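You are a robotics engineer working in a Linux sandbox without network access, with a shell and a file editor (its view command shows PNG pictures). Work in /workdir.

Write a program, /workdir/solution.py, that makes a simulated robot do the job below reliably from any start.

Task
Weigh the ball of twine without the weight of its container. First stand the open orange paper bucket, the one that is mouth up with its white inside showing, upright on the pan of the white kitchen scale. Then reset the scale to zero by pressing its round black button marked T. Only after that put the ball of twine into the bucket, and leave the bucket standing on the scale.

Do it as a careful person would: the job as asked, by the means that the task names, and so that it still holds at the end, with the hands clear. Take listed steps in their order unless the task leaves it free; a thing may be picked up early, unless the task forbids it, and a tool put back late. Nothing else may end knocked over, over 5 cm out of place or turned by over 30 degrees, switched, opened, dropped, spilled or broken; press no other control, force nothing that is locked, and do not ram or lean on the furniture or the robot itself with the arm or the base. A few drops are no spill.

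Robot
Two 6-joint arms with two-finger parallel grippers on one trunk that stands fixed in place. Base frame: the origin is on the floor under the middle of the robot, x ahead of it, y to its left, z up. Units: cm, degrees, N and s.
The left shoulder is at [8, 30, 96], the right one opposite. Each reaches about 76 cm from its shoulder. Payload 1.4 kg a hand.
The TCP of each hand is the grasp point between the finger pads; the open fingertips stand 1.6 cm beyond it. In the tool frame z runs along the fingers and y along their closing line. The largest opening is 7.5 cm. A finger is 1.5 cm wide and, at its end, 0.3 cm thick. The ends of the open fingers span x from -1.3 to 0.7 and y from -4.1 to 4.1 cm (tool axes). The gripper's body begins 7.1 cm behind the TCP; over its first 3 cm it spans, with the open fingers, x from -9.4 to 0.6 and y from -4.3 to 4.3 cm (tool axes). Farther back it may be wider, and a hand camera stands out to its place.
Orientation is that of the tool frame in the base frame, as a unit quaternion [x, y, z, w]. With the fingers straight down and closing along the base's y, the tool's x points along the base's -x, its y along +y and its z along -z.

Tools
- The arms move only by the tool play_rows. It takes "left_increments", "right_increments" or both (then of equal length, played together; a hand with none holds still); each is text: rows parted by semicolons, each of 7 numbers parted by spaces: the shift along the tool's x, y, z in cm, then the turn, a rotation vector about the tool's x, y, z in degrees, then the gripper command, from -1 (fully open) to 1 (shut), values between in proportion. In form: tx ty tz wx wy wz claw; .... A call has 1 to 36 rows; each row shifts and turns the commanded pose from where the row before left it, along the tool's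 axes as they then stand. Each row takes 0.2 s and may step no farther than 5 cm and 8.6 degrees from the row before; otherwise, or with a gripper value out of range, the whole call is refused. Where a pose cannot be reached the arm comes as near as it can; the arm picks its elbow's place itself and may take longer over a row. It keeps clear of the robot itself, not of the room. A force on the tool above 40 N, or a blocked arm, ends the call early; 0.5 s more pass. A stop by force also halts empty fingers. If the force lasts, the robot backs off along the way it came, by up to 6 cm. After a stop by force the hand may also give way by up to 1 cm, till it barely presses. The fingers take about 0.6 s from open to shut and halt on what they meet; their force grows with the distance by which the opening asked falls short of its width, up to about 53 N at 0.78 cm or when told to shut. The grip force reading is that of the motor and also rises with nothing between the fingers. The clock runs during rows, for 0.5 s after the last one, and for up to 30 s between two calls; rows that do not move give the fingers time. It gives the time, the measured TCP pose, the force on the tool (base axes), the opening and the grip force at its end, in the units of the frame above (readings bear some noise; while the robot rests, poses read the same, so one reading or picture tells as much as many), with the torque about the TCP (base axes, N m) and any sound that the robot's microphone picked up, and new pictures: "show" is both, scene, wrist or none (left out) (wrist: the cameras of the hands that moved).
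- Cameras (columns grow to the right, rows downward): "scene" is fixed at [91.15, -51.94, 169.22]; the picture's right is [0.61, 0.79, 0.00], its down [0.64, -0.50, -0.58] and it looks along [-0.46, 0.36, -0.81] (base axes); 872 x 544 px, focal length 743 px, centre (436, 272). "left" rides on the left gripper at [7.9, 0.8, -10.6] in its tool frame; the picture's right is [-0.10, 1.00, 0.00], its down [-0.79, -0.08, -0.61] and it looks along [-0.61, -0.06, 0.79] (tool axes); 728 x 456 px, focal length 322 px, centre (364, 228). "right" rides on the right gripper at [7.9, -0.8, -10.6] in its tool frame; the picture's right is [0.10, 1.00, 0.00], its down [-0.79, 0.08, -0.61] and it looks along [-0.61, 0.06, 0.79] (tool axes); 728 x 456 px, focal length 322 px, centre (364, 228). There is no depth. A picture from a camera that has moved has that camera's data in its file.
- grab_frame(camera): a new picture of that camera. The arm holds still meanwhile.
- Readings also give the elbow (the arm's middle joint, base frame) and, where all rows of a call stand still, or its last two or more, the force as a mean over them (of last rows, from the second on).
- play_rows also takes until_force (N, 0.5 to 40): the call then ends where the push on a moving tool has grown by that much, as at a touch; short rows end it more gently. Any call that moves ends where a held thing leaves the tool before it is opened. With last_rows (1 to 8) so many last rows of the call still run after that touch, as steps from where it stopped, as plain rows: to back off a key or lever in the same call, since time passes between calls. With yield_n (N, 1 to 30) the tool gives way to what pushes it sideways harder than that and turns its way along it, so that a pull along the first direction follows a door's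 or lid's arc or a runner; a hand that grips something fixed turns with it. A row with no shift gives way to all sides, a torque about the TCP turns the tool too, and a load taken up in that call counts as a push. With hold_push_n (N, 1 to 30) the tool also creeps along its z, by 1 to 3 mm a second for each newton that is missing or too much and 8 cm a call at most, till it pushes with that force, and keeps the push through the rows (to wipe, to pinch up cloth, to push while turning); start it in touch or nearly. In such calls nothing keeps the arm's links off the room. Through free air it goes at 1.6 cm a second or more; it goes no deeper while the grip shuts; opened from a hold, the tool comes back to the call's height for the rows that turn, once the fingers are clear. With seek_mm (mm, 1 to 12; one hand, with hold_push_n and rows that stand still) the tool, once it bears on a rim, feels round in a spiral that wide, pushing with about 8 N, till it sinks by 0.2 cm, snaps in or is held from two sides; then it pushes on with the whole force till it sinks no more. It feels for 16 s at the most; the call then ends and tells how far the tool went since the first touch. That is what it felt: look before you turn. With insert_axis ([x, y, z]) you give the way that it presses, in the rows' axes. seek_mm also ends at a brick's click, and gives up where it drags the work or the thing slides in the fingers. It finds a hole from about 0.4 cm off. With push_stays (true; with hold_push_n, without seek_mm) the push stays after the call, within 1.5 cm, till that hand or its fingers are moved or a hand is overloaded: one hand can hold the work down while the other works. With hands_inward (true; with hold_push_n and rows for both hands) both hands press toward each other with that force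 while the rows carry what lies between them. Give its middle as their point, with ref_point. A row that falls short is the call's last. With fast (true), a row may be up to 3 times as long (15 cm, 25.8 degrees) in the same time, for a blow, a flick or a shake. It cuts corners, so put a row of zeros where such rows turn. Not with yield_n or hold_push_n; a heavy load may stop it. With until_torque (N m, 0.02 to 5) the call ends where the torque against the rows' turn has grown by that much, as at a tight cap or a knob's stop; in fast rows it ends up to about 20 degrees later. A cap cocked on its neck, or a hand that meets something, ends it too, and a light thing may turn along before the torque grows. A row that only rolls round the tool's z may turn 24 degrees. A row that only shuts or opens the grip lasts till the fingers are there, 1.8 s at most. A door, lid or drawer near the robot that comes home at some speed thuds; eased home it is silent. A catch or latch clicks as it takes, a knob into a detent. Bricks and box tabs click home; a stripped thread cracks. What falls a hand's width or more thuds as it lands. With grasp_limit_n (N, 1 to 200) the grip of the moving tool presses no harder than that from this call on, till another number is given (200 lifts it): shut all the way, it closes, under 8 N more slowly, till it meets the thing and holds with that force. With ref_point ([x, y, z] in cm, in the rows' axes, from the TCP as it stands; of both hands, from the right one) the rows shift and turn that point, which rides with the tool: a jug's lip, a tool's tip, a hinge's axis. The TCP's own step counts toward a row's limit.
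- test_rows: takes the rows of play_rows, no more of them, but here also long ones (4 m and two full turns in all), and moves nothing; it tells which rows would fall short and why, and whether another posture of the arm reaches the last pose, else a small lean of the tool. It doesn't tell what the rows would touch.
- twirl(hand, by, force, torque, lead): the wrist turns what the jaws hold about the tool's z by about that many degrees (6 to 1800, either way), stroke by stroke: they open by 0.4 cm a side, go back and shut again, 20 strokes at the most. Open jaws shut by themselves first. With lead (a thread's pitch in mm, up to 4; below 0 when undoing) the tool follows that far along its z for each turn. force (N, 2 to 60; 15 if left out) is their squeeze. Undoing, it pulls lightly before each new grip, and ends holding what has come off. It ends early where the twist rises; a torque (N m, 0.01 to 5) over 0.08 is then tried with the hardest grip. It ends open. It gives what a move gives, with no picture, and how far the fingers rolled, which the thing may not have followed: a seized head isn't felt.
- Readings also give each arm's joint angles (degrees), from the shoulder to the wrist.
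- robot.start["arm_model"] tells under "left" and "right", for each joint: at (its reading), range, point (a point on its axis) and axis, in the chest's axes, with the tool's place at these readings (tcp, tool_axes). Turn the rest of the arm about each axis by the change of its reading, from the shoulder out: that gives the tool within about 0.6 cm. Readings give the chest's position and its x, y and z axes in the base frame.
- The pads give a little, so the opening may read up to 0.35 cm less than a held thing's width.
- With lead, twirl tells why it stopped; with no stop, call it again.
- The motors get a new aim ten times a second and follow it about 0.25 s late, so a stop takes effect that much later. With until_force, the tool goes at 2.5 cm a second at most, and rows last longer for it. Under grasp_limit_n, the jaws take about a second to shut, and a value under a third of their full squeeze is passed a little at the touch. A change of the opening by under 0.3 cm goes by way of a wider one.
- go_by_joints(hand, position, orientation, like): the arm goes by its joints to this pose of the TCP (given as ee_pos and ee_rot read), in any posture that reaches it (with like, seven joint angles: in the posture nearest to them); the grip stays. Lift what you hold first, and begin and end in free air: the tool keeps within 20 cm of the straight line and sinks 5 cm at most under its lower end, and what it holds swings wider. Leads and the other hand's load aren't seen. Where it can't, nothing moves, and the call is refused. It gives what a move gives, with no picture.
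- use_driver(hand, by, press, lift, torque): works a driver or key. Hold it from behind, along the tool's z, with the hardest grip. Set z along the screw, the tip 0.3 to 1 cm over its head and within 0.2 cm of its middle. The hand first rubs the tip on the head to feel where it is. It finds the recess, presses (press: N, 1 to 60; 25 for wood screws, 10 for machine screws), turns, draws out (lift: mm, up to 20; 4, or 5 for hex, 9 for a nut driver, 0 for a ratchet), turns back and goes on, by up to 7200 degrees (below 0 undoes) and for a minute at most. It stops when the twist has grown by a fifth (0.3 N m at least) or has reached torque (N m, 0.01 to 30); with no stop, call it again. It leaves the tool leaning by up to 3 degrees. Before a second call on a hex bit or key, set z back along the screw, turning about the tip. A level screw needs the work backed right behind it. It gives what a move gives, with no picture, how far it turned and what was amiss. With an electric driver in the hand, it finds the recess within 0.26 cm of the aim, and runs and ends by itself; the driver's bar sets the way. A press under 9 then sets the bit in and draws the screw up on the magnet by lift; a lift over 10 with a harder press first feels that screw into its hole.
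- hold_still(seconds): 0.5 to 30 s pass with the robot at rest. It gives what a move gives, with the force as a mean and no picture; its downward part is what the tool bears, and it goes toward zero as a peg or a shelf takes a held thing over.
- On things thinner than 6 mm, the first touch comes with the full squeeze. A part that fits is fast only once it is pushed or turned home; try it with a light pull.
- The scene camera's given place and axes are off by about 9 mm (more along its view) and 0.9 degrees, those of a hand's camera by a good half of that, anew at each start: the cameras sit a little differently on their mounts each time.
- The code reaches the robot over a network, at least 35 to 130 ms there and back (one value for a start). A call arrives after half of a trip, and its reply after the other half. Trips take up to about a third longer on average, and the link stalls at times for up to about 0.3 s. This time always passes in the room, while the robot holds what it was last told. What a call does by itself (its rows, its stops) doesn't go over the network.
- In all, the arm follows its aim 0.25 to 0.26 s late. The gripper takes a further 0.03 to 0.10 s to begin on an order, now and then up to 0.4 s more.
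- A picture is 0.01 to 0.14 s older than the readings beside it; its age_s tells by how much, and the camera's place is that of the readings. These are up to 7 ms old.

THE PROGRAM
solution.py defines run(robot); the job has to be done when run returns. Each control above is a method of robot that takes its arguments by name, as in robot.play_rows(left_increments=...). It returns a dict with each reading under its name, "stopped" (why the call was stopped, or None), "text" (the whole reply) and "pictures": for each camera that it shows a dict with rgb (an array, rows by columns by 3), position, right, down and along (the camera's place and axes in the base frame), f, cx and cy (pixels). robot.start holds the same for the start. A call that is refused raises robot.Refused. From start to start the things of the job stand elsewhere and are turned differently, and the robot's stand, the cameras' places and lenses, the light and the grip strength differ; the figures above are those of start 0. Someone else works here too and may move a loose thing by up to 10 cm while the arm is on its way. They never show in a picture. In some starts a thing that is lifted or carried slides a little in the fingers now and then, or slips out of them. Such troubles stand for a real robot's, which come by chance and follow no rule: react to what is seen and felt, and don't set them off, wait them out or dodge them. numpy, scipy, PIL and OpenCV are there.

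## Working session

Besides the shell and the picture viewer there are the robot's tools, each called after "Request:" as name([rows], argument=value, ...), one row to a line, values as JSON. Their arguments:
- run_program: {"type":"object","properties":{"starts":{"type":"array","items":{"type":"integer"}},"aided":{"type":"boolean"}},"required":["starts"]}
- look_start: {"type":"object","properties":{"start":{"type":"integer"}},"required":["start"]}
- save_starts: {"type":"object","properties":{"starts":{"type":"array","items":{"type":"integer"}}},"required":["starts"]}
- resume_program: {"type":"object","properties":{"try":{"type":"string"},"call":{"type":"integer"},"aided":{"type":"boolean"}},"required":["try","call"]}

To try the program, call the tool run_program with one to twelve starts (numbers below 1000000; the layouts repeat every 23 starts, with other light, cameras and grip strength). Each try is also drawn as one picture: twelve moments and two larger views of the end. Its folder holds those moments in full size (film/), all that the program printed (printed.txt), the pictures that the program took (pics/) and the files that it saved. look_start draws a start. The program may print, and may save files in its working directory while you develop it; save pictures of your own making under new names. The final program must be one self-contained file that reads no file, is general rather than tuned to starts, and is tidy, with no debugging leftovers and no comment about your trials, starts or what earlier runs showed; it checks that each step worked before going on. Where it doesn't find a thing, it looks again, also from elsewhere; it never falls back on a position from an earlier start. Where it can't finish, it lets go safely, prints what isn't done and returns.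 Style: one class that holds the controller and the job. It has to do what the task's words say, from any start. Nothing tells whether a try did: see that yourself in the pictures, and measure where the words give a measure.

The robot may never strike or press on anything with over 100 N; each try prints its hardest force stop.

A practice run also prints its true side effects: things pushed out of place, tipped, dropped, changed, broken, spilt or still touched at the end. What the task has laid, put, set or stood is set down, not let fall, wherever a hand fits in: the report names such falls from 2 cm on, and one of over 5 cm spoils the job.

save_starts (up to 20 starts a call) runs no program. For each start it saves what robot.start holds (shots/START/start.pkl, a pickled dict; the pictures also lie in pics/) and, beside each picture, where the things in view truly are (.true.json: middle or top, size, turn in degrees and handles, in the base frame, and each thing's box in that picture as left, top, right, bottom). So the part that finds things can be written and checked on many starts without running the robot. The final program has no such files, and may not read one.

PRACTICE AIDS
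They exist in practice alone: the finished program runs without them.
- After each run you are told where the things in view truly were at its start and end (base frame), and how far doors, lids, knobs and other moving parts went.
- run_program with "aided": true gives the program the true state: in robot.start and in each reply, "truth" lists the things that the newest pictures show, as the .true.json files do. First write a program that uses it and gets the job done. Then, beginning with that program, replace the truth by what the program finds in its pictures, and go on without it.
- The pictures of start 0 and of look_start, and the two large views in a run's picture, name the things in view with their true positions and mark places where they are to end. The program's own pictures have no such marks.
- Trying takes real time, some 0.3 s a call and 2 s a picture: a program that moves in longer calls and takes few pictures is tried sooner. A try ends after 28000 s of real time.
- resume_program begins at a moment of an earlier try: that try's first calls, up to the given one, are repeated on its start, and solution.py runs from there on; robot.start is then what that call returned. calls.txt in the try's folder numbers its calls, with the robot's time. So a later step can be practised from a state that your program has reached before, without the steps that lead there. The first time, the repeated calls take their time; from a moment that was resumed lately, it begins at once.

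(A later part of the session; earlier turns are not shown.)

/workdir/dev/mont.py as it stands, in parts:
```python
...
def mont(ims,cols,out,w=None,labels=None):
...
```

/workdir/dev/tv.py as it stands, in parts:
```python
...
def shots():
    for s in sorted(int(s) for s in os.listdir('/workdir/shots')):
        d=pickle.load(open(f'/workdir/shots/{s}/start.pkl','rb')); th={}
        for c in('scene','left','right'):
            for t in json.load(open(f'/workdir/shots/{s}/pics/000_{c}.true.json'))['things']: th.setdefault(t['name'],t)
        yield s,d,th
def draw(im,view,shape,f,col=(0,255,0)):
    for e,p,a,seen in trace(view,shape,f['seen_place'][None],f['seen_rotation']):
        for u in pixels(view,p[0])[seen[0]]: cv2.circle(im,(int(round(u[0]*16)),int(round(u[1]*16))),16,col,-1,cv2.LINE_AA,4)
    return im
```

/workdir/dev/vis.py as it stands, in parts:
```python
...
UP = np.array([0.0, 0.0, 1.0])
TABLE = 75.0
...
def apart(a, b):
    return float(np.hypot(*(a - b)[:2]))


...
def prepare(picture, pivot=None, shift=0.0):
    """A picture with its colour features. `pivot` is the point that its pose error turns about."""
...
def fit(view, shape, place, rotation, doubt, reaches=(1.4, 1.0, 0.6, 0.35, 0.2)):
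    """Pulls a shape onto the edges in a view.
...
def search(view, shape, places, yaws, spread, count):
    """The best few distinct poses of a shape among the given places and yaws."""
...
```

```bash
cd /workdir && cat dev/tv.py dev/t1.py dev/mont.py && cat dev/base.py dev/y.py
```

```text
import sys,os,json,pickle,time
sys.path.insert(0,'/workdir/dev')
from vis import *
from mont import mont
np.set_printoptions(precision=2,suppress=True,linewidth=200)
def pose(d,h): return np.array(d[h+'_ee_pos'],float),Rotation.from_quat(d[h+'_ee_rot']).as_matrix()
def shots():
    for s in sorted(int(s) for s in os.listdir('/workdir/shots')):
        d=pickle.load(open(f'/workdir/shots/{s}/start.pkl','rb')); th={}
        for c in('scene','left','right'):
            for t in json.load(open(f'/workdir/shots/{s}/pics/000_{c}.true.json'))['things']: th.setdefault(t['name'],t)
        yield s,d,th
def draw(im,view,shape,f,col=(0,255,0)):
    for e,p,a,seen in trace(view,shape,f['seen_place'][None],f['seen_rotation']):
        for u in pixels(view,p[0])[seen[0]]: cv2.circle(im,(int(round(u[0]*16)),int(round(u[1]*16))),16,col,-1,cv2.LINE_AA,4)
    return im
from tv import *
E=[]
for s,d,th in shots():
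    o=[]
    for h in('left','right'):
        p,R=pose(d,h); v=prepare(d['pictures'][h],p)
        e,f=mount_error(v,p,R,d[h+'_finger_gap']); o.append(f"{e} q{f['quality']:.2f}")
        if f['quality']>.8: E.append(np.r_[e,f['res']])
    if s<16: print(s,*o)
print(len(E),np.mean(E,0),np.std(E,0))
import sys,cv2,numpy as np
def mont(ims,cols,out,w=None,labels=None):
    w=w or ims[0].shape[1]
    h=int(round(w*ims[0].shape[0]/ims[0].shape[1]))
    rows=-(-len(ims)//cols); M=np.zeros((rows*h,cols*w,3),np.uint8)
    for i,a in enumerate(ims):
        a=cv2.resize(a,(w,h),interpolation=cv2.INTER_AREA if w<a.shape[1] else cv2.INTER_CUBIC).copy()
        if labels: cv2.putText(a,str(labels[i]),(4,16),0,.5,(0,255,255),1)
        M[i//cols*h:(i//cols+1)*h,i%cols*w:(i%cols+1)*w]=a
    cv2.imwrite(out,M,[cv2.IMWRITE_JPEG_QUALITY,88])
if __name__=='__main__':
    d=sys.argv[1]; cols=int(sys.argv[2]); w=int(sys.argv[3]); ns=sys.argv[4:]
    mont([cv2.imread(f'{d}/pics/{n}.png') for n in ns],cols,'/workdir/dev/c.jpg',w,ns)
import numpy as np, pickle, os
from scipy.spatial.transform import Rotation as Rot
DOWN=np.diag([-1.,1,-1])
def rz(a): return Rot.from_euler('z',a,degrees=True).as_matrix()
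def ry(a): return Rot.from_euler('y',a,degrees=True).as_matrix()
def rx(a): return Rot.from_euler('x',a,degrees=True).as_matrix()
class X:
    def __init__(s,robot):
        s.r=robot; s.last=robot.start; s.log=[]; s.truth={}
        s.cmd={h:s.pose(h) for h in('left','right')}; s.claw={'left':-1,'right':-1}
        s.note(robot.start,'start')
    def note(s,res,tag):
        s.last=res if 'left_ee_pos' in res else s.last
        for t in res.get('truth',[]) if isinstance(res.get('truth',[]),list) else res['truth'].get('things',[]): s.truth[t['name']]=t
        s.log.append((tag,res))
    def pose(s,h): return np.array(s.last[h+'_ee_pos'],float),Rot.from_quat(s.last[h+'_ee_rot']).as_matrix()
    def move(s,h,p=None,R=None,claw=None,step=3.,tag='',still=0,**kw):
        p0,R0=s.cmd[h]
        p=p0 if p is None else np.array(p,float); R=R0 if R is None else R
        if claw is not None: s.claw[h]=claw
        w=Rot.from_matrix(R0.T@R).as_rotvec(degrees=True)
        n=max(1,int(np.ceil(max(np.linalg.norm(p-p0)/step,np.linalg.norm(w)/7))))
        rows=[];Rk=R0
        for k in range(n):
            d=Rk.T@(p-p0)/n; rows.append([*d,*(w/n),s.claw[h]]); Rk=Rk@Rot.from_rotvec(w/n,degrees=True).as_matrix()
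        rows+=[[0]*6+[s.claw[h]]]*still
        res=s.r.play_rows(**{h+'_increments':';'.join(' '.join(f'{v:.4f}' for v in r) for r in rows)},**kw)
        s.note(res,tag); s.cmd[h]=(p,R)
        pm,Rm=s.pose(h)
        print(tag,h,'t',res['t'],'cmd',p.round(2),'err',(pm-p).round(2),'rot',Rot.from_matrix(Rm@R.T).as_rotvec(degrees=True).round(1),'F',res[h+'_force'],'gap',res[h+'_finger_gap'],res[h+'_grasp_force'],res['stopped'],[ (k,res[k]) for k in res if 'sound' in k or 'reach' in k or 'heard' in k] or '')
        if res['stopped']: s.cmd[h]=(pm,R)
        return res
    def grab(s,c,tag=''):
        res=s.r.grab_frame(camera=c); s.note(res,tag); return res
    def save(s): pickle.dump(s.log,open('log.pkl','wb'))
def unit(v): return v/np.linalg.norm(v)
def aim(head,tilt,roll=0,lean=0): return rz(head)@rx(lean)@ry(-tilt)@DOWN@rz(roll)
def dirv(a): return np.array([np.cos(np.radians(a)),np.sin(np.radians(a)),0])
Z=np.array([0,0,1.])
class Y(X):
    def __init__(s,robot):
        super().__init__(robot); s.arm={}; s.mount={}
        for h in('left','right'):
            m=robot.start['arm_model'][h]; P=np.array(m['point'])+robot.start['chest position']; A=np.array(m['axis']); T=np.array(m['tool_axes']).T
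            tcp=np.array(m['tcp'])+robot.start['chest position']
            W=P[6]+A[6]*((P[5]-P[6])@A[6]); out=np.cross(A[1],Z)
            el=lambda v:np.degrees(np.arctan2(v[2],v@out))
            s.arm[h]=dict(base=P[0],sh=np.array([(P[1]-P[0])@out,P[1][2]]),W=T.T@(W-tcp),L=[np.linalg.norm(P[3]-P[1]),np.linalg.norm(P[4]-P[3]),np.linalg.norm(W-P[4])],q4=m['at'][4]-el(P[4]-P[3])+el(W-P[4]))
            c=robot.start['pictures'][h]; p,R=s.pose(h)
            s.mount[h]=(R.T@(c['position']-p),R.T@np.array([c['right'],c['down'],c['along']]).T)
    def heading(s,h,p):
        v=p-s.arm[h]['base']; return np.degrees(np.arctan2(v[1],v[0]))
    def slack(s,h,p,R):
        a=s.arm[h]; W=p+R@a['W']; v=W-a['base']; r=np.hypot(*v[:2]); out=np.array([v[0],v[1],0])/r; side=np.cross(Z,out)
        z=R[:,2]; d=unit(np.array([z@out,z[2]])); w=np.array([r,W[2]])-a['L'][2]*d-a['sh']; D=np.linalg.norm(w)
        l1,l2=a['L'][:2]
        if D>l1+l2-.01: return -10-(D-l1-l2)
        if D<12: return -10
        fore=np.degrees(np.arctan2(w[1],w[0])-np.arccos((D*D+l2*l2-l1*l1)/(2*D*l2)))
        q4=a['q4']+fore-np.degrees(np.arctan2(d[1],d[0]))
        q5=np.degrees(np.arcsin(z@side)); y0=unit(side-z*(z@side)); q6=np.degrees(np.arccos(np.clip(y0@R[:,1],-1,1)))
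        return min(88-abs(q4),70-abs(q5),118-q6,4*(l1+l2-D))
    def settle(s,h,p,n=2,tol=.15):
        for k in range(n):
            e=np.array(p)-s.pose(h)[0]
            if np.abs(e).max()<tol: break
            s.move(h,s.cmd[h][0]+e,tag='corr')
    def T(s,n): return np.array(s.truth[n]['centre'])
    def rep(s,n): t=s.truth[n]; print('    ',n,t['centre'],t.get('tilt'),t.get('now',''))
    def viewpose(s,h,target,dist,row=-18,zmin=97,heads=(0,)):
        best=None; cp,cR=s.mount[h]
        ray=cR@np.array([0,np.sin(np.radians(row)),np.cos(np.radians(row))])
        for dh in heads:
          for t in range(-10,65,5):
            for dd in (0,4,8,12):
                R=aim(s.heading(h,target)+dh,t); p=target-R@(cp+ray*(dist+dd))
                c=t+dd+abs(dh)*.2+10*max(0,zmin-p[2])+10*max(0,5-s.slack(h,p,R))
                if best is None or c<best[0]: best=(c,p,R,t,dd)
        print('view',h,best[0],best[3:],best[1].round(1)); return best[1:3]
    def rimpose(s,c,head,tilt,side):
        return c+side*dirv(head+90)*8.15+Z*(14.4-2.2),aim(head,tilt,0,-7*side)
    def rimplan(s,a,b):
        best=None
        for side in(-1,1):
            for t in range(15,65,5):
                cost=t+(5 if side>0 else 0); hs=[]
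                for c in(a,b):
                    o=[]
                    for dh in range(-60,61,10):
                        hd=s.heading('right',c)+dh; p,R=s.rimpose(c,hd,t,side)
                        sl=min(s.slack('right',p,R),s.slack('right',p+Z*6,R))
                        o.append((5*max(0,6-sl)+.1*abs(dh),hd,dh,sl))
                    o=min(o); cost+=o[0]; hs.append(o[1:])
                if best is None or cost<best[0]: best=(cost,side,t,hs)
        print('rimplan',best); return best[1],best[2],best[3][0][0],best[3][1][0]
    def tiltfor(s,h,pts,lo=10):
        for t in range(lo,70,5):
            if all(s.slack(h,p,aim(s.heading(h,p),t))>4 for p in pts): break
        return t
def run(robot):
    x=Y(robot)
    try: job(x)
    finally: x.save()
```

```bash
cd /workdir && cat dev/e3.py && cat dev/e4.py && cat shots/0/pics/*scene.true.json | head -c 3000
```

```text
def unit(v): return v/np.linalg.norm(v)
def aim(head,tilt,roll=0,lean=0): return rz(head)@rx(lean)@ry(-tilt)@DOWN@rz(roll)
def dirv(a): return np.array([np.cos(np.radians(a)),np.sin(np.radians(a)),0])
Z=np.array([0,0,1.])
class Y(X):
    def __init__(s,robot):
        super().__init__(robot); s.arm={}; s.mount={}
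        for h in('left','right'):
            m=robot.start['arm_model'][h]; P=np.array(m['point'])+robot.start['chest position']; A=np.array(m['axis']); T=np.array(m['tool_axes']).T
            tcp=np.array(m['tcp'])+robot.start['chest position']
            W=P[6]+A[6]*((P[5]-P[6])@A[6]); out=np.cross(A[1],Z)
            el=lambda v:np.degrees(np.arctan2(v[2],v@out))
            s.arm[h]=dict(base=P[0],sh=np.array([(P[1]-P[0])@out,P[1][2]]),W=T.T@(W-tcp),L=[np.linalg.norm(P[3]-P[1]),np.linalg.norm(P[4]-P[3]),np.linalg.norm(W-P[4])],q4=m['at'][4]-el(P[4]-P[3])+el(W-P[4]))
            c=robot.start['pictures'][h]; p,R=s.pose(h)
            s.mount[h]=(R.T@(c['position']-p),R.T@np.array([c['right'],c['down'],c['along']]).T)
        print(s.arm,s.mount)
    def heading(s,h,p):
        v=p-s.arm[h]['base']; return np.degrees(np.arctan2(v[1],v[0]))
    def slack(s,h,p,R):
        a=s.arm[h]; W=p+R@a['W']; v=W-a['base']; r=np.hypot(*v[:2]); out=np.array([v[0],v[1],0])/r; side=np.cross(Z,out)
        z=R[:,2]; d=unit(np.array([z@out,z[2]])); w=np.array([r,W[2]])-a['L'][2]*d-a['sh']; D=np.linalg.norm(w)
        l1,l2=a['L'][:2]
        if D>l1+l2-.01: return -10-(D-l1-l2)
        if D<12: return -10
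        fore=np.degrees(np.arctan2(w[1],w[0])-np.arccos((D*D+l2*l2-l1*l1)/(2*D*l2)))
        q4=a['q4']+fore-np.degrees(np.arctan2(d[1],d[0]))
        q5=np.degrees(np.arcsin(z@side)); y0=unit(side-z*(z@side)); q6=np.degrees(np.arccos(np.clip(y0@R[:,1],-1,1)))
        return min(88-abs(q4),70-abs(q5),118-q6,4*(l1+l2-D))
    def settle(s,h,p,n=2,tol=.15):
        for k in range(n):
            e=np.array(p)-s.pose(h)[0]
            if np.abs(e).max()<tol: break
            s.move(h,s.cmd[h][0]+e,tag='corr')
    def T(s,n): return np.array(s.truth[n]['centre'])
    def rep(s,n): t=s.truth[n]; print('    ',n,t['centre'],t.get('tilt'),t.get('now',''))
    def viewpose(s,h,target,dist,row=-18,zmin=97,heads=(0,)):
        best=None; cp,cR=s.mount[h]
        ray=cR@np.array([0,np.sin(np.radians(row)),np.cos(np.radians(row))])
        for dh in heads:
          for t in range(-10,65,5):
            for dd in (0,4,8,12):
                R=aim(s.heading(h,target)+dh,t); p=target-R@(cp+ray*(dist+dd))
                c=t+dd+abs(dh)*.2+10*max(0,zmin-p[2])+10*max(0,5-s.slack(h,p,R))
                if best is None or c<best[0]: best=(c,p,R,t,dd)
        print('view',h,best[0],best[3:],best[1].round(1)); return best[1:3]
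    def rimpose(s,c,head,tilt,side):
        return c+side*dirv(head+90)*8.15+Z*(14.4-2.2),aim(head,tilt,0,-7*side)
    def rimplan(s,a,b):
        best=None
        for side in(-1,1):
            for t in range(15,65,5):
                cost=t+(5 if side>0 else 0); hs=[]
                for c in(a,b):
                    o=[]
                    for dh in range(-60,61,10):
                        hd=s.heading('right',c)+dh; p,R=s.rimpose(c,hd,t,side)
                        sl=min(s.slack('right',p,R),s.slack('right',p+Z*6,R))
                        o.append((5*max(0,6-sl)+.1*abs(dh),hd,dh,sl))
                    o=min(o); cost+=o[0]; hs.append(o[1:])
                if best is None or cost<best[0]: best=(cost,side,t,hs)
        print('rimplan',best); return best[1],best[2],best[3][0][0],best[3][1][0]
    def tiltfor(s,h,pts,lo=10):
        for t in range(lo,70,5):
            if all(s.slack(h,p,aim(s.heading(h,p),t))>4 for p in pts): break
        return t
def run(robot):
    x=Y(robot)
    try: job(x)
    finally: x.save()
def job(x):
    BK,SC,BT,BL='blank bucket','kitchen scale','kitchen scale tare button','ball of twine'
    for h in('left','right'): x.move(h,x.cmd[h][0]+Z*9,tag='up',show='both' if h=='right' else 'wrist')
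    S=x.T(SC)+Z*.9; ax=dirv(x.truth[SC]['yaw']+90)
    x.move('left',*x.viewpose('left',S+Z*3,36),tag='obs',show='wrist')
    K=x.T(BK)-Z*7.2
    x.move('right',*x.viewpose('right',K+Z*9,32),tag='lookb',show='both')
    K=x.T(BK)-Z*7.2; G=S+1.5*ax
    side,t,h1,h2=x.rimplan(K,G)
    p,R=x.rimpose(K,h1,t,side)
    x.move('right',p+Z*6.5,R,claw=-.6,tag='pre',show='both')
    K=x.T(BK)-Z*7.2; p,R=x.rimpose(K,h1,t,side)
    x.move('right',p+Z*6,R,tag='pre')
    x.move('right',p,R,step=1.5,tag='in'); x.settle('right',p,1,.3); x.grab('right','in'); x.rep(BK)
    x.move('right',claw=1,still=2,tag='shut',grasp_limit_n=20,show='wrist'); x.rep(BK)
    x.move('right',p+Z*4.8,R,step=1,tag='lift',show='both'); x.rep(BK)
    S=x.T(SC)+Z*.9; ax=dirv(x.truth[SC]['yaw']+90); G=S+1.5*ax
    p,R=x.rimpose(G,h2,t,side)
    x.move('right',p+Z*3,R,step=1.5,tag='carry',show='both'); x.grab('left','carry'); x.rep(BK); print('    goal',G)
    e=G-x.T(BK); e[2]=0
    x.move('right',x.cmd['right'][0]+e,tag='align',show='wrist'); x.rep(BK)
    x.move('right',x.cmd['right'][0]-Z*(x.T(BK)[2]-7.2-G[2]+.9),step=.6,tag='down',show='wrist'); x.rep(BK)
    x.move('right',claw=-.4,still=2,tag='open',show='wrist'); x.rep(BK)
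    x.move('right',x.cmd['right'][0]+Z*6,step=1.5,tag='out',show='wrist'); x.grab('left','placed'); x.rep(BK)
    Bt=x.T(BT)+Z*.2; hd=x.heading('right',Bt)
    roll=80 if x.r.start['t']==0 else -80
    for t in range(20,70,5):
        R=aim(hd,t,roll); p=Bt-1.6*R[:,2]
        if min(x.slack('right',p,R),x.slack('right',p-R[:,2]*8+Z*10,R))>4: break
    print('press tilt',t)
    x.move('right',p-R[:,2]*10+Z*8,R,claw=1,tag='hover',show='both')
    x.move('right',p-R[:,2]*5,R,tag='hover',show='wrist')
    x.move('right',p+Z*1.5,R,tag='hover'); x.settle('right',p+Z*1.5); x.grab('right','hover')
    for k in range(5):
        r=x.move('right',x.cmd['right'][0]-Z*.7,tag='press',show='wrist' if k in(2,4) else 'none'); x.rep(BT)
        print([l for l in r['text'].split('\n') if not l.startswith(('left','right','chest','t:'))])
    x.move('right',p+Z*2,R,tag='off'); x.rep(BT)
    x.move('right',p-R[:,2]*10+Z*4,R,tag='off',show='both'); x.grab('left','tared'); x.rep(BK)
    x.move('right',[30,-30,98],aim(0,10),tag='park')
    B=x.T(BL)
    x.move('left',*x.viewpose('left',B,26,zmin=96,row=-14),claw=1,tag='lookball',show='both')
    B=x.T(BL); top=B+Z*3.6; t=x.tiltfor('left',[top+Z*8,top]); R=aim(x.heading('left',B),t); p=top-1.6*R[:,2]
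    x.move('left',p+Z*5,R,tag='over',show='wrist')
    B=x.T(BL); top=B+Z*3.6; p=top-1.6*R[:,2]
    x.move('left',p+Z*1.5,R,tag='over'); x.settle('left',p+Z*1.5); x.grab('left','over')
    x.move('left',x.cmd['left'][0]-Z*3.5,step=.7,tag='in',show='wrist'); print('   depth',(p-x.pose('left')[0]).round(2))
    x.move('left',claw=.4,still=1,tag='spread')
    x.move('left',p+Z*3,step=1,tag='lift',show='wrist'); x.rep(BL)
    off=R.T@(x.T(BL)-x.pose('left')[0])
    K=x.T(BK)-Z*7.2
    t2=x.tiltfor('left',[K+Z*24.5],t); R2=aim(x.heading('left',K),t2); print('tilts',t,t2)
    hi=K+Z*(14.4+3.7+2.2)-R2@off
    mid=x.cmd['left'][0].copy(); mid[2]=hi[2]
    x.move('left',mid,aim(x.heading('left',B),t2),step=2,tag='raise',show='wrist'); x.rep(BL)
    x.move('left',hi,R2,step=2,tag='carry',show='both'); x.rep(BL)
    x.move('left',K+Z*(1.1+3.6+3)-R2@off,step=1.5,tag='lower',show='wrist'); x.rep(BL); x.rep(BK)
    for k in range(5):
        x.move('left',x.cmd['left'][0]-Z*.9,tag='lower'); x.rep(BL)
    x.move('left',claw=1,still=2,tag='release',show='wrist'); x.rep(BL)
    x.move('left',hi,step=1.5,tag='out',show='both'); x.rep(BL); x.rep(BK)
    x.move('left',*x.viewpose('left',K+Z*3,36),claw=-1,tag='obs',show='both')
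def job(x):
    BK='blank bucket'
    x.move('right',x.cmd['right'][0]+Z*9,tag='up')
    for (t,dh,side,d,lean) in [(25,0,-1,2.2,0),(40,-40,-1,2.2,0),(50,-40,-1,2.2,0),(50,-40,-1,1.2,0),(58,-40,-1,1.2,0),(40,40,1,1.8,0),(10,-85,-1,1.8,0),(35,-60,-1,1.5,18)]:
        print('===',t,dh,side,d,lean)
        for k in range(2):
            K=x.T(BK)-Z*7.2; hd=x.heading('right',K)+dh
            p=K+side*dirv(hd+90)*8.2+Z*(14.4-d); R=aim(hd,t,0,-(7+lean)*side)
            x.move('right',p+Z*6.5,R,claw=-.3,tag='pre',show='wrist' if k else 'none')
        x.move('right',p-Z*.3,R,step=1.5,tag='in'); x.settle('right',p,1,.3); x.rep(BK)
        x.move('right',claw=1,still=2,tag='shut',grasp_limit_n=20); x.rep(BK)
        x.move('right',p+Z*4.8,R,step=1,tag='lift',show='both'); x.rep(BK)
        x.move('right',p-Z*.5,R,step=1,tag='down'); x.rep(BK)
        x.move('right',claw=-.3,still=2,tag='open'); x.rep(BK)
        x.move('right',p+Z*8,R,step=1.5,tag='out'); x.rep(BK)
{"time_s": 0.0, "things": [{"name": "blank bucket", "centre": [47.0, -35.7, 82.2], "size": [17.4, 17.4, 14.4], "yaw": -57.0, "tilt": 0, "foot_top_z": [75.0, 89.4], "box": [250, 305, 394, 464]}, {"name": "kitchen scale", "centre": [55.7, -1.7, 75.9], "size": [17.0, 22.0, 1.8], "yaw": -106.0, "tilt": 0, "foot_top_z": [75.0, 76.8], "box": [483, 251, 648, 401]}, {"name": "kitchen scale tare button", "centre": [45.9, -4.6, 76.9], "handles": [[45.9, -4.6, 77.1]], "moves": "slides", "axis": [0.0, 0.0, -1.0], "now": -0.0, "shut_open": [0.0, 0.2], "box": [498, 282, 510, 292]}, {"name": "ball of twine", "centre": [46.9, 23.9, 78.6], "size": [7.4, 7.4, 7.2], "yaw": -114.0, "tilt": 0, "foot_top_z": [75.0, 82.2], "box": [617, 169, 666, 219]}, {"name": "masking tape", "centre": [64.8, 17.0, 76.2], "size": [11.2, 11.2, 2.5], "yaw":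 -90.0, "tilt": 0, "foot_top_z": [75.0, 77.5], "box": [656, 261, 738, 332]}, {"name": "twine handle", "centre": [49.7, -87.2, 83.9], "corners": [[60.2, -88.3, 87.3], [55.6, -84.0, 83.8], [43.5, -88.8, 83.6], [43.8, -95.9, 87.3]], "top_z": 87.3}, {"name": "twine handle", "centre": [48.9, -87.9, 82.4], "corners": [[59.4, -86.9, 85.6], [53.4, -83.4, 82.1], [43.3, -90.0, 81.0], [44.6, -97.3, 85.6]], "top_z": 85.6}, {"name": "twine handle", "centre": [50.8, -86.9, 85.5], "corners": [[60.7, -89.8, 89.1], [56.1, -84.1, 83.9], [44.5, -87.5, 85.3], [43.3, -94.4, 89.1]], "top_z": 89.1}, {"name": "twine handle", "centre": [50.5, -87.1, 81.4], "corners": [[60.7, -89.8, 84.7], [56.2, -84.4, 81.3], [44.6, -87.2, 80.1], [43.3, -94.4, 84.7]], "top_z": 84.7}, {"name": "twine handle", "centre": [51.8, -86.9, 84.6], "corners": [[61.0, -91.3, 88.2], [56.9, -84.5, 82.8], [45.4, -86.2, 84.4], [43.0, -92.9, 88.2]], "top_z": 88.2}, {"name": "twine handle", "centre": [49.8, -87.5, 77.5], "corners": [[60.2, -88.3, 80.4], [55.8, -84.1, 76.8], [43.4, -89.8, 77.1], [43.8, -95.9, 80.4]], "top_z": 80.4}, {"name": "twine handle", "centre": [52.6, -86.8, 83.1], "corners": [[59.5, -87.0, 82.8], [46.5, -85.2, 82.7], [43.0, -91.3, 86.5], [61.0, -92.9, 86.5]], "top_z": 86.5}, {"name": "twine handle", "centre": [51.6, -86.8, 79.3], "corners": [[61.0, -91.3, 82.1], [58.8, -86.1, 79.5], [45.4, -86.2, 78.7], [43.0, -92.9, 82.1]], "top_z": 82.1}, {"name": "twine handle", "centre": [50.6, -87.0, 76.2], "corners": [[60.7, -89.8, 78.6], [56.2, -84.3, 75.4], [44.8, -86.7, 75.1], [43.3, -94.4, 78.6]], "top_z": 78.6}, {"name": "twine handle", "centre": [53.4, -87.0, 80.8], "corners": [[59.9, -87.5, 80.7], [48.3, -84.1, 79.6], [43.3, -89.8, 83.9], [60.7, -94.4, 83.9]], "top_z": 83.9}, {"name": "finished bucket", "centre":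 [52.0, -92.1, 87.4], "size": [17.4, 17.4, 14.4], "yaw": 70.0, "tilt": 180, "foot_top_z": [80.2, 94.6]}]}
```

View /workdir/start0/pics/000_scene.png

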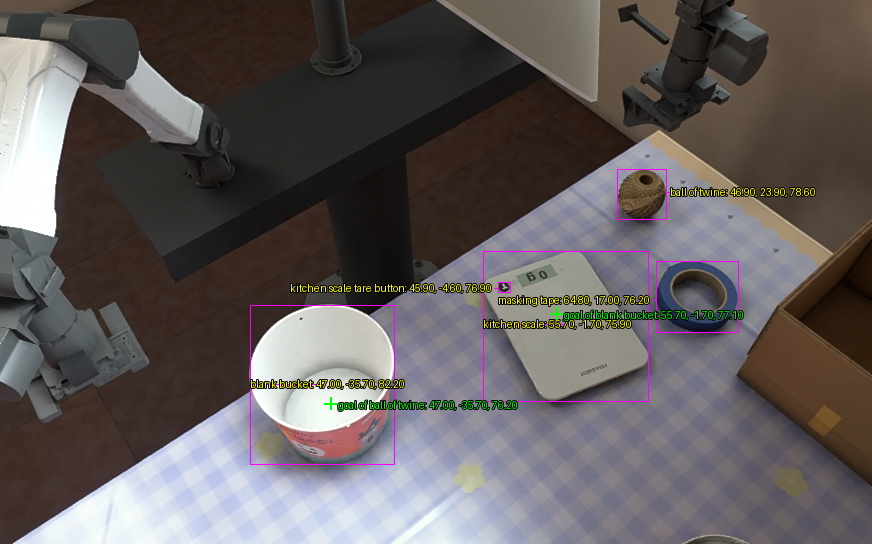

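```bash
cd /workdir && python3 -c "
import pickle
for r in ['003_start1','004_start1','005_start7','006_start1']:
    L=pickle.load(open(f'runs/{r}/log.pkl','rb'))
    print(r,[(i,t,''.join(c[0] for c in d.get('pictures',{}))) for i,(t,d) in enumerate(L) if d.get('pictures')])
"; ls runs/005_start7/pics | tr '\n' ' '
```

```text
003_start1 [(0, 'start', 'srl'), (3, 'up', 'l'), (7, 'over', 'l'), (8, 'over', 'l'), (9, 'over', 'sl'), (13, '', 'l'), (14, 'probe', 'sl'), (15, 'up', 'l'), (16, 'scale', 'l'), (17, 'scale', 'l'), (19, 'up', 'r'), (20, 'bucket', 'r'), (21, 'bucket', 'sr')]
004_start1 [(0, 'start', 'srl'), (3, 'side', 'r'), (4, 'side', 'r'), (6, 'side', 'r'), (8, '', 'r'), (10, '', 'r'), (21, 'down0', 'l'), (24, 'lift', 'l'), (27, 'lift', 'l'), (36, 'down15', 'l'), (39, 'lift', 'l'), (42, 'lift', 'l'), (51, 'down30', 'l'), (54, 'lift', 'l'), (57, 'lift', 'l'), (64, 'down', 'l'), (66, 'down', 'l'), (68, 'lift', 'l')]
005_start7 [(0, 'start', 'srl'), (1, 'up', 'l'), (2, 'up', 'sr'), (3, 'obs', 'l'), (4, 'lookb', 'sr'), (5, 'pre', 'sr'), (9, 'in', 'r'), (10, 'shut', 'r'), (11, 'lift', 'sr'), (12, 'carry', 'sr'), (13, 'carry', 'l'), (14, 'align', 'r'), (15, 'down', 'r'), (16, 'open', 'r'), (17, 'out', 'r'), (18, 'placed', 'l'), (19, 'hover', 'sr'), (20, 'hover', 'r'), (24, 'hover', 'r'), (27, 'press', 'r'), (29, 'press', 'r'), (31, 'off', 'sr'), (32, 'tared', 'l'), (34, 'lookball', 'sl'), (35, 'over', 'l'), (38, 'over', 'l'), (39, 'in', 'l'), (41, 'lift', 'l'), (42, 'raise', 'l'), (43, 'carry', 'sl'), (44, 'lower', 'l'), (50, 'release', 'l'), (51, 'out', 'sl'), (52, 'obs', 'sl')]
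006_start1 [(0, 'start', 'srl'), (3, 'pre', 'r'), (7, 'lift', 'sr'), (12, 'pre', 'r'), (15, 'lift', 'sr'), (20, 'pre', 'r'), (24, 'lift', 'sr'), (29, 'pre', 'r'), (33, 'lift', 'sr'), (38, 'pre', 'r'), (41, 'lift', 'sr'), (46, 'pre', 'r'), (50, 'lift', 'sr'), (55, 'pre', 'r'), (59, 'lift', 'sr'), (64, 'pre', 'r'), (68, 'lift', 'sr')]
000_left.json 000_left.png 000_right.json 000_right.png 000_scene.json 000_scene.png 001_left.json 001_left.png 002_right.json 002_right.png 002_scene.json 002_scene.png 003_left.json 003_left.png 004_right.json 004_right.png 004_scene.json 004_scene.png 005_right.json 005_right.png 005_scene.json 005_scene.png 009_right.json 009_right.png 010_right.json 010_right.png 012_right.json 012_right.png 012_scene.json 012_scene.png 013_right.json 013_right.png 013_scene.json 013_scene.png 014_left.json 014_left.png 015_right.json 015_right.png 016_right.json 016_right.png 017_right.json 017_right.png 019_right.json 019_right.png 020_left.json 020_left.png 021_right.json 021_right.png 021_scene.json 021_scene.png 022_right.json 022_right.png 026_right.json 026_right.png 030_right.json 030_right.png 032_right.json 032_right.png 034_right.json 034_right.png 034_scene.json 034_scene.png 035_left.json 035_left.png 037_left.json 037_left.png 037_scene.json 037_scene.png 038_left.json 038_left.png 041_left.json 041_left.png 042_left.json 042_left.png 046_left.json 046_left.png 047_left.json 047_left.png 048_left.json 048_left.png 048_scene.json 048_scene.png 049_left.json 049_left.png 056_left.json 056_left.png 057_left.json 057_left.png 057_scene.json 057_scene.png 058_left.json 058_left.png 058_scene.json 058_scene.png 
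```

```bash
cd /workdir/dev && cat > t2.py <<'EOF'
from tv import *
BK,SC,BT,BL='blank bucket','kitchen scale','kitchen scale tare button','ball of twine'
def foot(t): return np.array(t['centre'])-UP*t['size'][2]/2
def table(step):
    x,y=np.meshgrid(np.arange(25,90,step),np.arange(-60,60,step)); return np.stack([x,y,0*x+TABLE],-1).reshape(-1,3)
SP={BK:(bucket_shape,[0],1.2,0.9),SC:(scale_shape,list(range(-60,61,8)),1.2,0.9),BL:(ball_shape,[0],0.8,0.6)}
if __name__=='__main__':
  ims=[];RES={n:[] for n in SP};T=0
  for s,d,th in shots():
    v=prepare(d['pictures']['scene']); im=d['pictures']['scene']['rgb'][...,::-1].copy(); o=[]
    for n,(sh,yaws,step,spread) in SP.items():
        t0=time.time()
        c=search(v,sh,table(step),yaws,spread,4)
        F=[fit(v,sh,p,R,[3,3,1.5,1,1,10,0,0,0]) for p,R in c]
        T+=time.time()-t0
        if not F: o.append('none'); continue
        F.sort(key=lambda f:-f['quality']); f=F[0]; e=f['place']-foot(th[n])
        others=[g['quality'] for g in F if apart(g['place'],f['place'])>3]
        o.append(f"{np.round(e,1)} q{f['quality']:.2f}/{max(others+[0]):.2f}"+('' if np.hypot(*e[:2])<5 else ' BAD'))
        if np.hypot(*e[:2])<5 and f['quality']>.5: RES[n].append(np.r_[f['res'],f['shares'],e])
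        draw(im,v,sh,f)
    print(s,*o,sep=' | '); ims.append(im)
  for n in RES: print(n,np.nanmean(RES[n],0),np.nanstd(RES[n],0))
  print(T/len(ims))
  pickle.dump(ims,open('/tmp/ims.pkl','wb'))
  mont(ims[:6],2,'c.jpg',872)
EOF
python3 t2.py
```

```text
0 | [ 1.9 -0.5  0.2] q0.53/0.17 | [ 0.4  1.1 -1.8] q0.50/0.24 | [ 0.4  1.2 -1.3] q0.93/0.38
1 | [-1.8  0.3 -0.1] q0.59/0.24 | [-3.5 -0.4 -2.3] q0.47/0.22 | [-2.5  0.1 -1.1] q0.69/0.26
4 | [-1.3  2.1  2.4] q0.71/0.17 | [-2.2  5.3  1. ] q0.47/0.25 BAD | [-3.1  9.  -0.4] q0.88/0.33 BAD
5 | [-1.3 -1.9 -0.5] q0.81/0.19 | [-1.7 -2.4 -1.1] q0.63/0.12 | [-1.7 -1.4 -0.4] q0.90/0.39
6 | [-10.9 -16.9  -0.8] q0.25/0.23 BAD | [-1.5  1.8 -0.2] q0.69/0.19 | [-1.5  2.8 -0.7] q0.93/0.41
7 | [ 1.  -0.2  0.2] q0.52/0.16 | [ 0.4  1.9 -1.1] q0.52/0.27 | [ 0.5  3.2 -1.4] q0.86/0.20
8 | [-1.7  1.7 -1.4] q0.76/0.32 | [-2.5  0.7 -2.1] q0.51/0.28 | [-1.4  1.6 -0.6] q0.92/0.45
9 | [-1.4  1.4  0.6] q0.78/0.39 | [-3.2  4.3 -0.9] q0.49/0.39 BAD | [-3.5  5.5 -0.8] q0.91/0.34 BAD
10 | [1.  0.1 0. ] q0.74/0.17 | [-0.5 -0.6 -1.4] q0.48/0.25 | [ 0.2  0.5 -0.1] q0.71/0.31
11 | [ 3.5 -0.2 -0.1] q0.66/0.26 | [ 2.1 -1.7 -1.2] q0.52/0.21 | [ 1.3 -0.7 -0.4] q0.93/0.34
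12 | [ 0.8 -0.7 -2.2] q0.73/0.26 | [-0.6 -2.5 -3.6] q0.44/0.28 | [ 0.5 -1.1 -1.7] q0.90/0.32
13 | [ 0.9 -1.5 -0.7] q0.76/0.38 | [ 0.5 -2.  -1.8] q0.62/0.21 | [ 1.  -1.2 -0.6] q0.93/0.21
14 | [ 0.  -0.  -1.7] q0.75/0.33 | [-1.  -1.7 -3.4] q0.62/0.26 | [-0.2 -0.4 -1. ] q0.58/0.37
15 | [ 1.2  1.2 -1.9] q0.55/0.21 | [ 0.2  3.1 -3.7] q0.30/0.24 | [ 0.4  2.3 -2.9] q0.92/0.28
16 | [-1.1  0.  -0.8] q0.79/0.27 | [-2.1 -1.3 -2. ] q0.50/0.38 | [-1.2 -0.1 -0.9] q0.93/0.30
17 | [-0.3  1.2 -0.1] q0.60/0.14 | [ 0.9  2.7 -1.6] q0.58/0.29 | [ 0.6  2.9 -0.9] q0.93/0.36
18 | [-20.3  -4.4  -2. ] q0.25/0.20 BAD | [ 0.1  0.2 -2.3] q0.59/0.23 | [-0.2 -0.1 -1.6] q0.93/0.38
19 | [-1.2 -0.5 -0.8] q0.60/0.23 | [-2.1 -2.2 -2.8] q0.55/0.26 | [-1.3 -1.  -1.6] q0.92/0.45
20 | [-1.1 -0.3 -1.1] q0.79/0.30 | [-2.  -1.3 -2.7] q0.84/0.14 | [-1.3 -0.3 -1.3] q0.75/0.44
21 | [-2.6 -0.5  0. ] q0.69/0.33 | [-1.5  1.4 -2.1] q0.82/0.38 | [-1.   1.4 -1.4] q0.89/0.40
22 | [-0.3  0.4  0.8] q0.40/0.21 | [-0.8  1.9 -0.6] q0.62/0.34 | [-0.9  2.5 -0.5] q0.93/0.40
23 | [-0.1  1.8  1.2] q0.51/0.20 | [-1.8  4.   0.2] q0.57/0.29 | [-2.9  5.7 -0.4] q0.93/0.34 BAD
24 | [10.4 51.   0.1] q0.26/0.22 BAD | [0.4 2.9 1. ] q0.68/0.20 | [-0.1  4.5 -0.2] q0.79/0.38
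27 | [-0.7  0.1 -0.4] q0.58/0.26 | [-1.6 -0.9 -3. ] q0.52/0.24 | [-0.8 -0.1 -1.5] q0.83/0.25
28 | [-2.2  1.1 -1.1] q0.63/0.26 | [-2.4  0.3 -2. ] q0.81/0.29 | [-2.2  1.2 -0.9] q0.81/0.50
29 | [ 1.  -0.5  0.1] q0.49/0.17 | [-0.7 -1.1 -1.8] q0.45/0.18 | [ 0.3 -0.8  0.4] q0.71/0.31
30 | [-0.2 -0.7 -0.4] q0.72/0.20 | [-0.4 -1.4 -1. ] q0.66/0.30 | [-0.3  0.   0.3] q0.93/0.31
31 | [ 2.3 -1.1  2. ] q0.44/0.19 | [1.2 1.2 0.7] q0.53/0.25 | [1.5 2.8 0.2] q0.79/0.36
32 | [-1.6 -0.  -0.8] q0.64/0.28 | [-0.6  0.8 -1.5] q0.75/0.38 | [-0.5  1.3 -1.1] q0.93/0.44
33 | [ 0.8  1.7 -2.1] q0.81/0.24 | [-0.3 -0.2 -3.8] q0.46/0.28 | [ 0.8  1.5 -1.6] q0.81/0.37
34 | [-1.1 -1.3  0.8] q0.79/0.18 | [-3.4  1.8 -1.7] q0.53/0.39 | [-3.1  1.6 -0.9] q0.88/0.37
35 | [-0.6 -0.3  0. ] q0.75/0.45 | [-1.7 -1.8 -1.5] q0.46/0.26 | [-0.9 -0.7 -0.4] q0.93/0.31
36 | [ 0.5 -1.1 -0.7] q0.77/0.39 | [ 2.   0.4 -3.3] q0.90/0.34 | [ 1.2 -0.5 -1.8] q0.93/0.44
37 | [-0.2 -1.4  1.2] q0.73/0.26 | [-1.5 -2.4 -0.2] q0.59/0.22 | [-1.6 -1.6 -0.4] q0.84/0.51
38 | [ 1.6 -1.5 -0.7] q0.41/0.21 | [ 1.   0.1 -2. ] q0.49/0.33 | [ 1.2  0.4 -2. ] q0.92/0.40
39 | [ 0.1  1.1 -1.1] q0.71/0.29 | [-0.5  0.3 -2.1] q0.63/0.25 | [ 0.2  1.2 -0.3] q0.93/0.60
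blank bucket [ 0.18  0.11  0.11 -0.06  0.19  0.73  0.72  0.65  0.97  0.89 -0.29  0.09 -0.39] [0.02 0.04 0.06 0.05 0.07 0.16 0.16 0.17 0.06 0.13 1.32 1.07 1.01]
kitchen scale [ 0.21  0.01  0.07  0.52  0.86  1.   -0.74  0.23 -1.54] [0.03 0.03 0.03 0.18 0.16 0.02 1.4  1.78 1.13]
ball of twine [-0.01 -0.09  0.91  0.98 -0.38  0.69 -0.92] [0.03 0.02 0.12 0.1  1.15 1.52 0.71]
6.732236855559879
```

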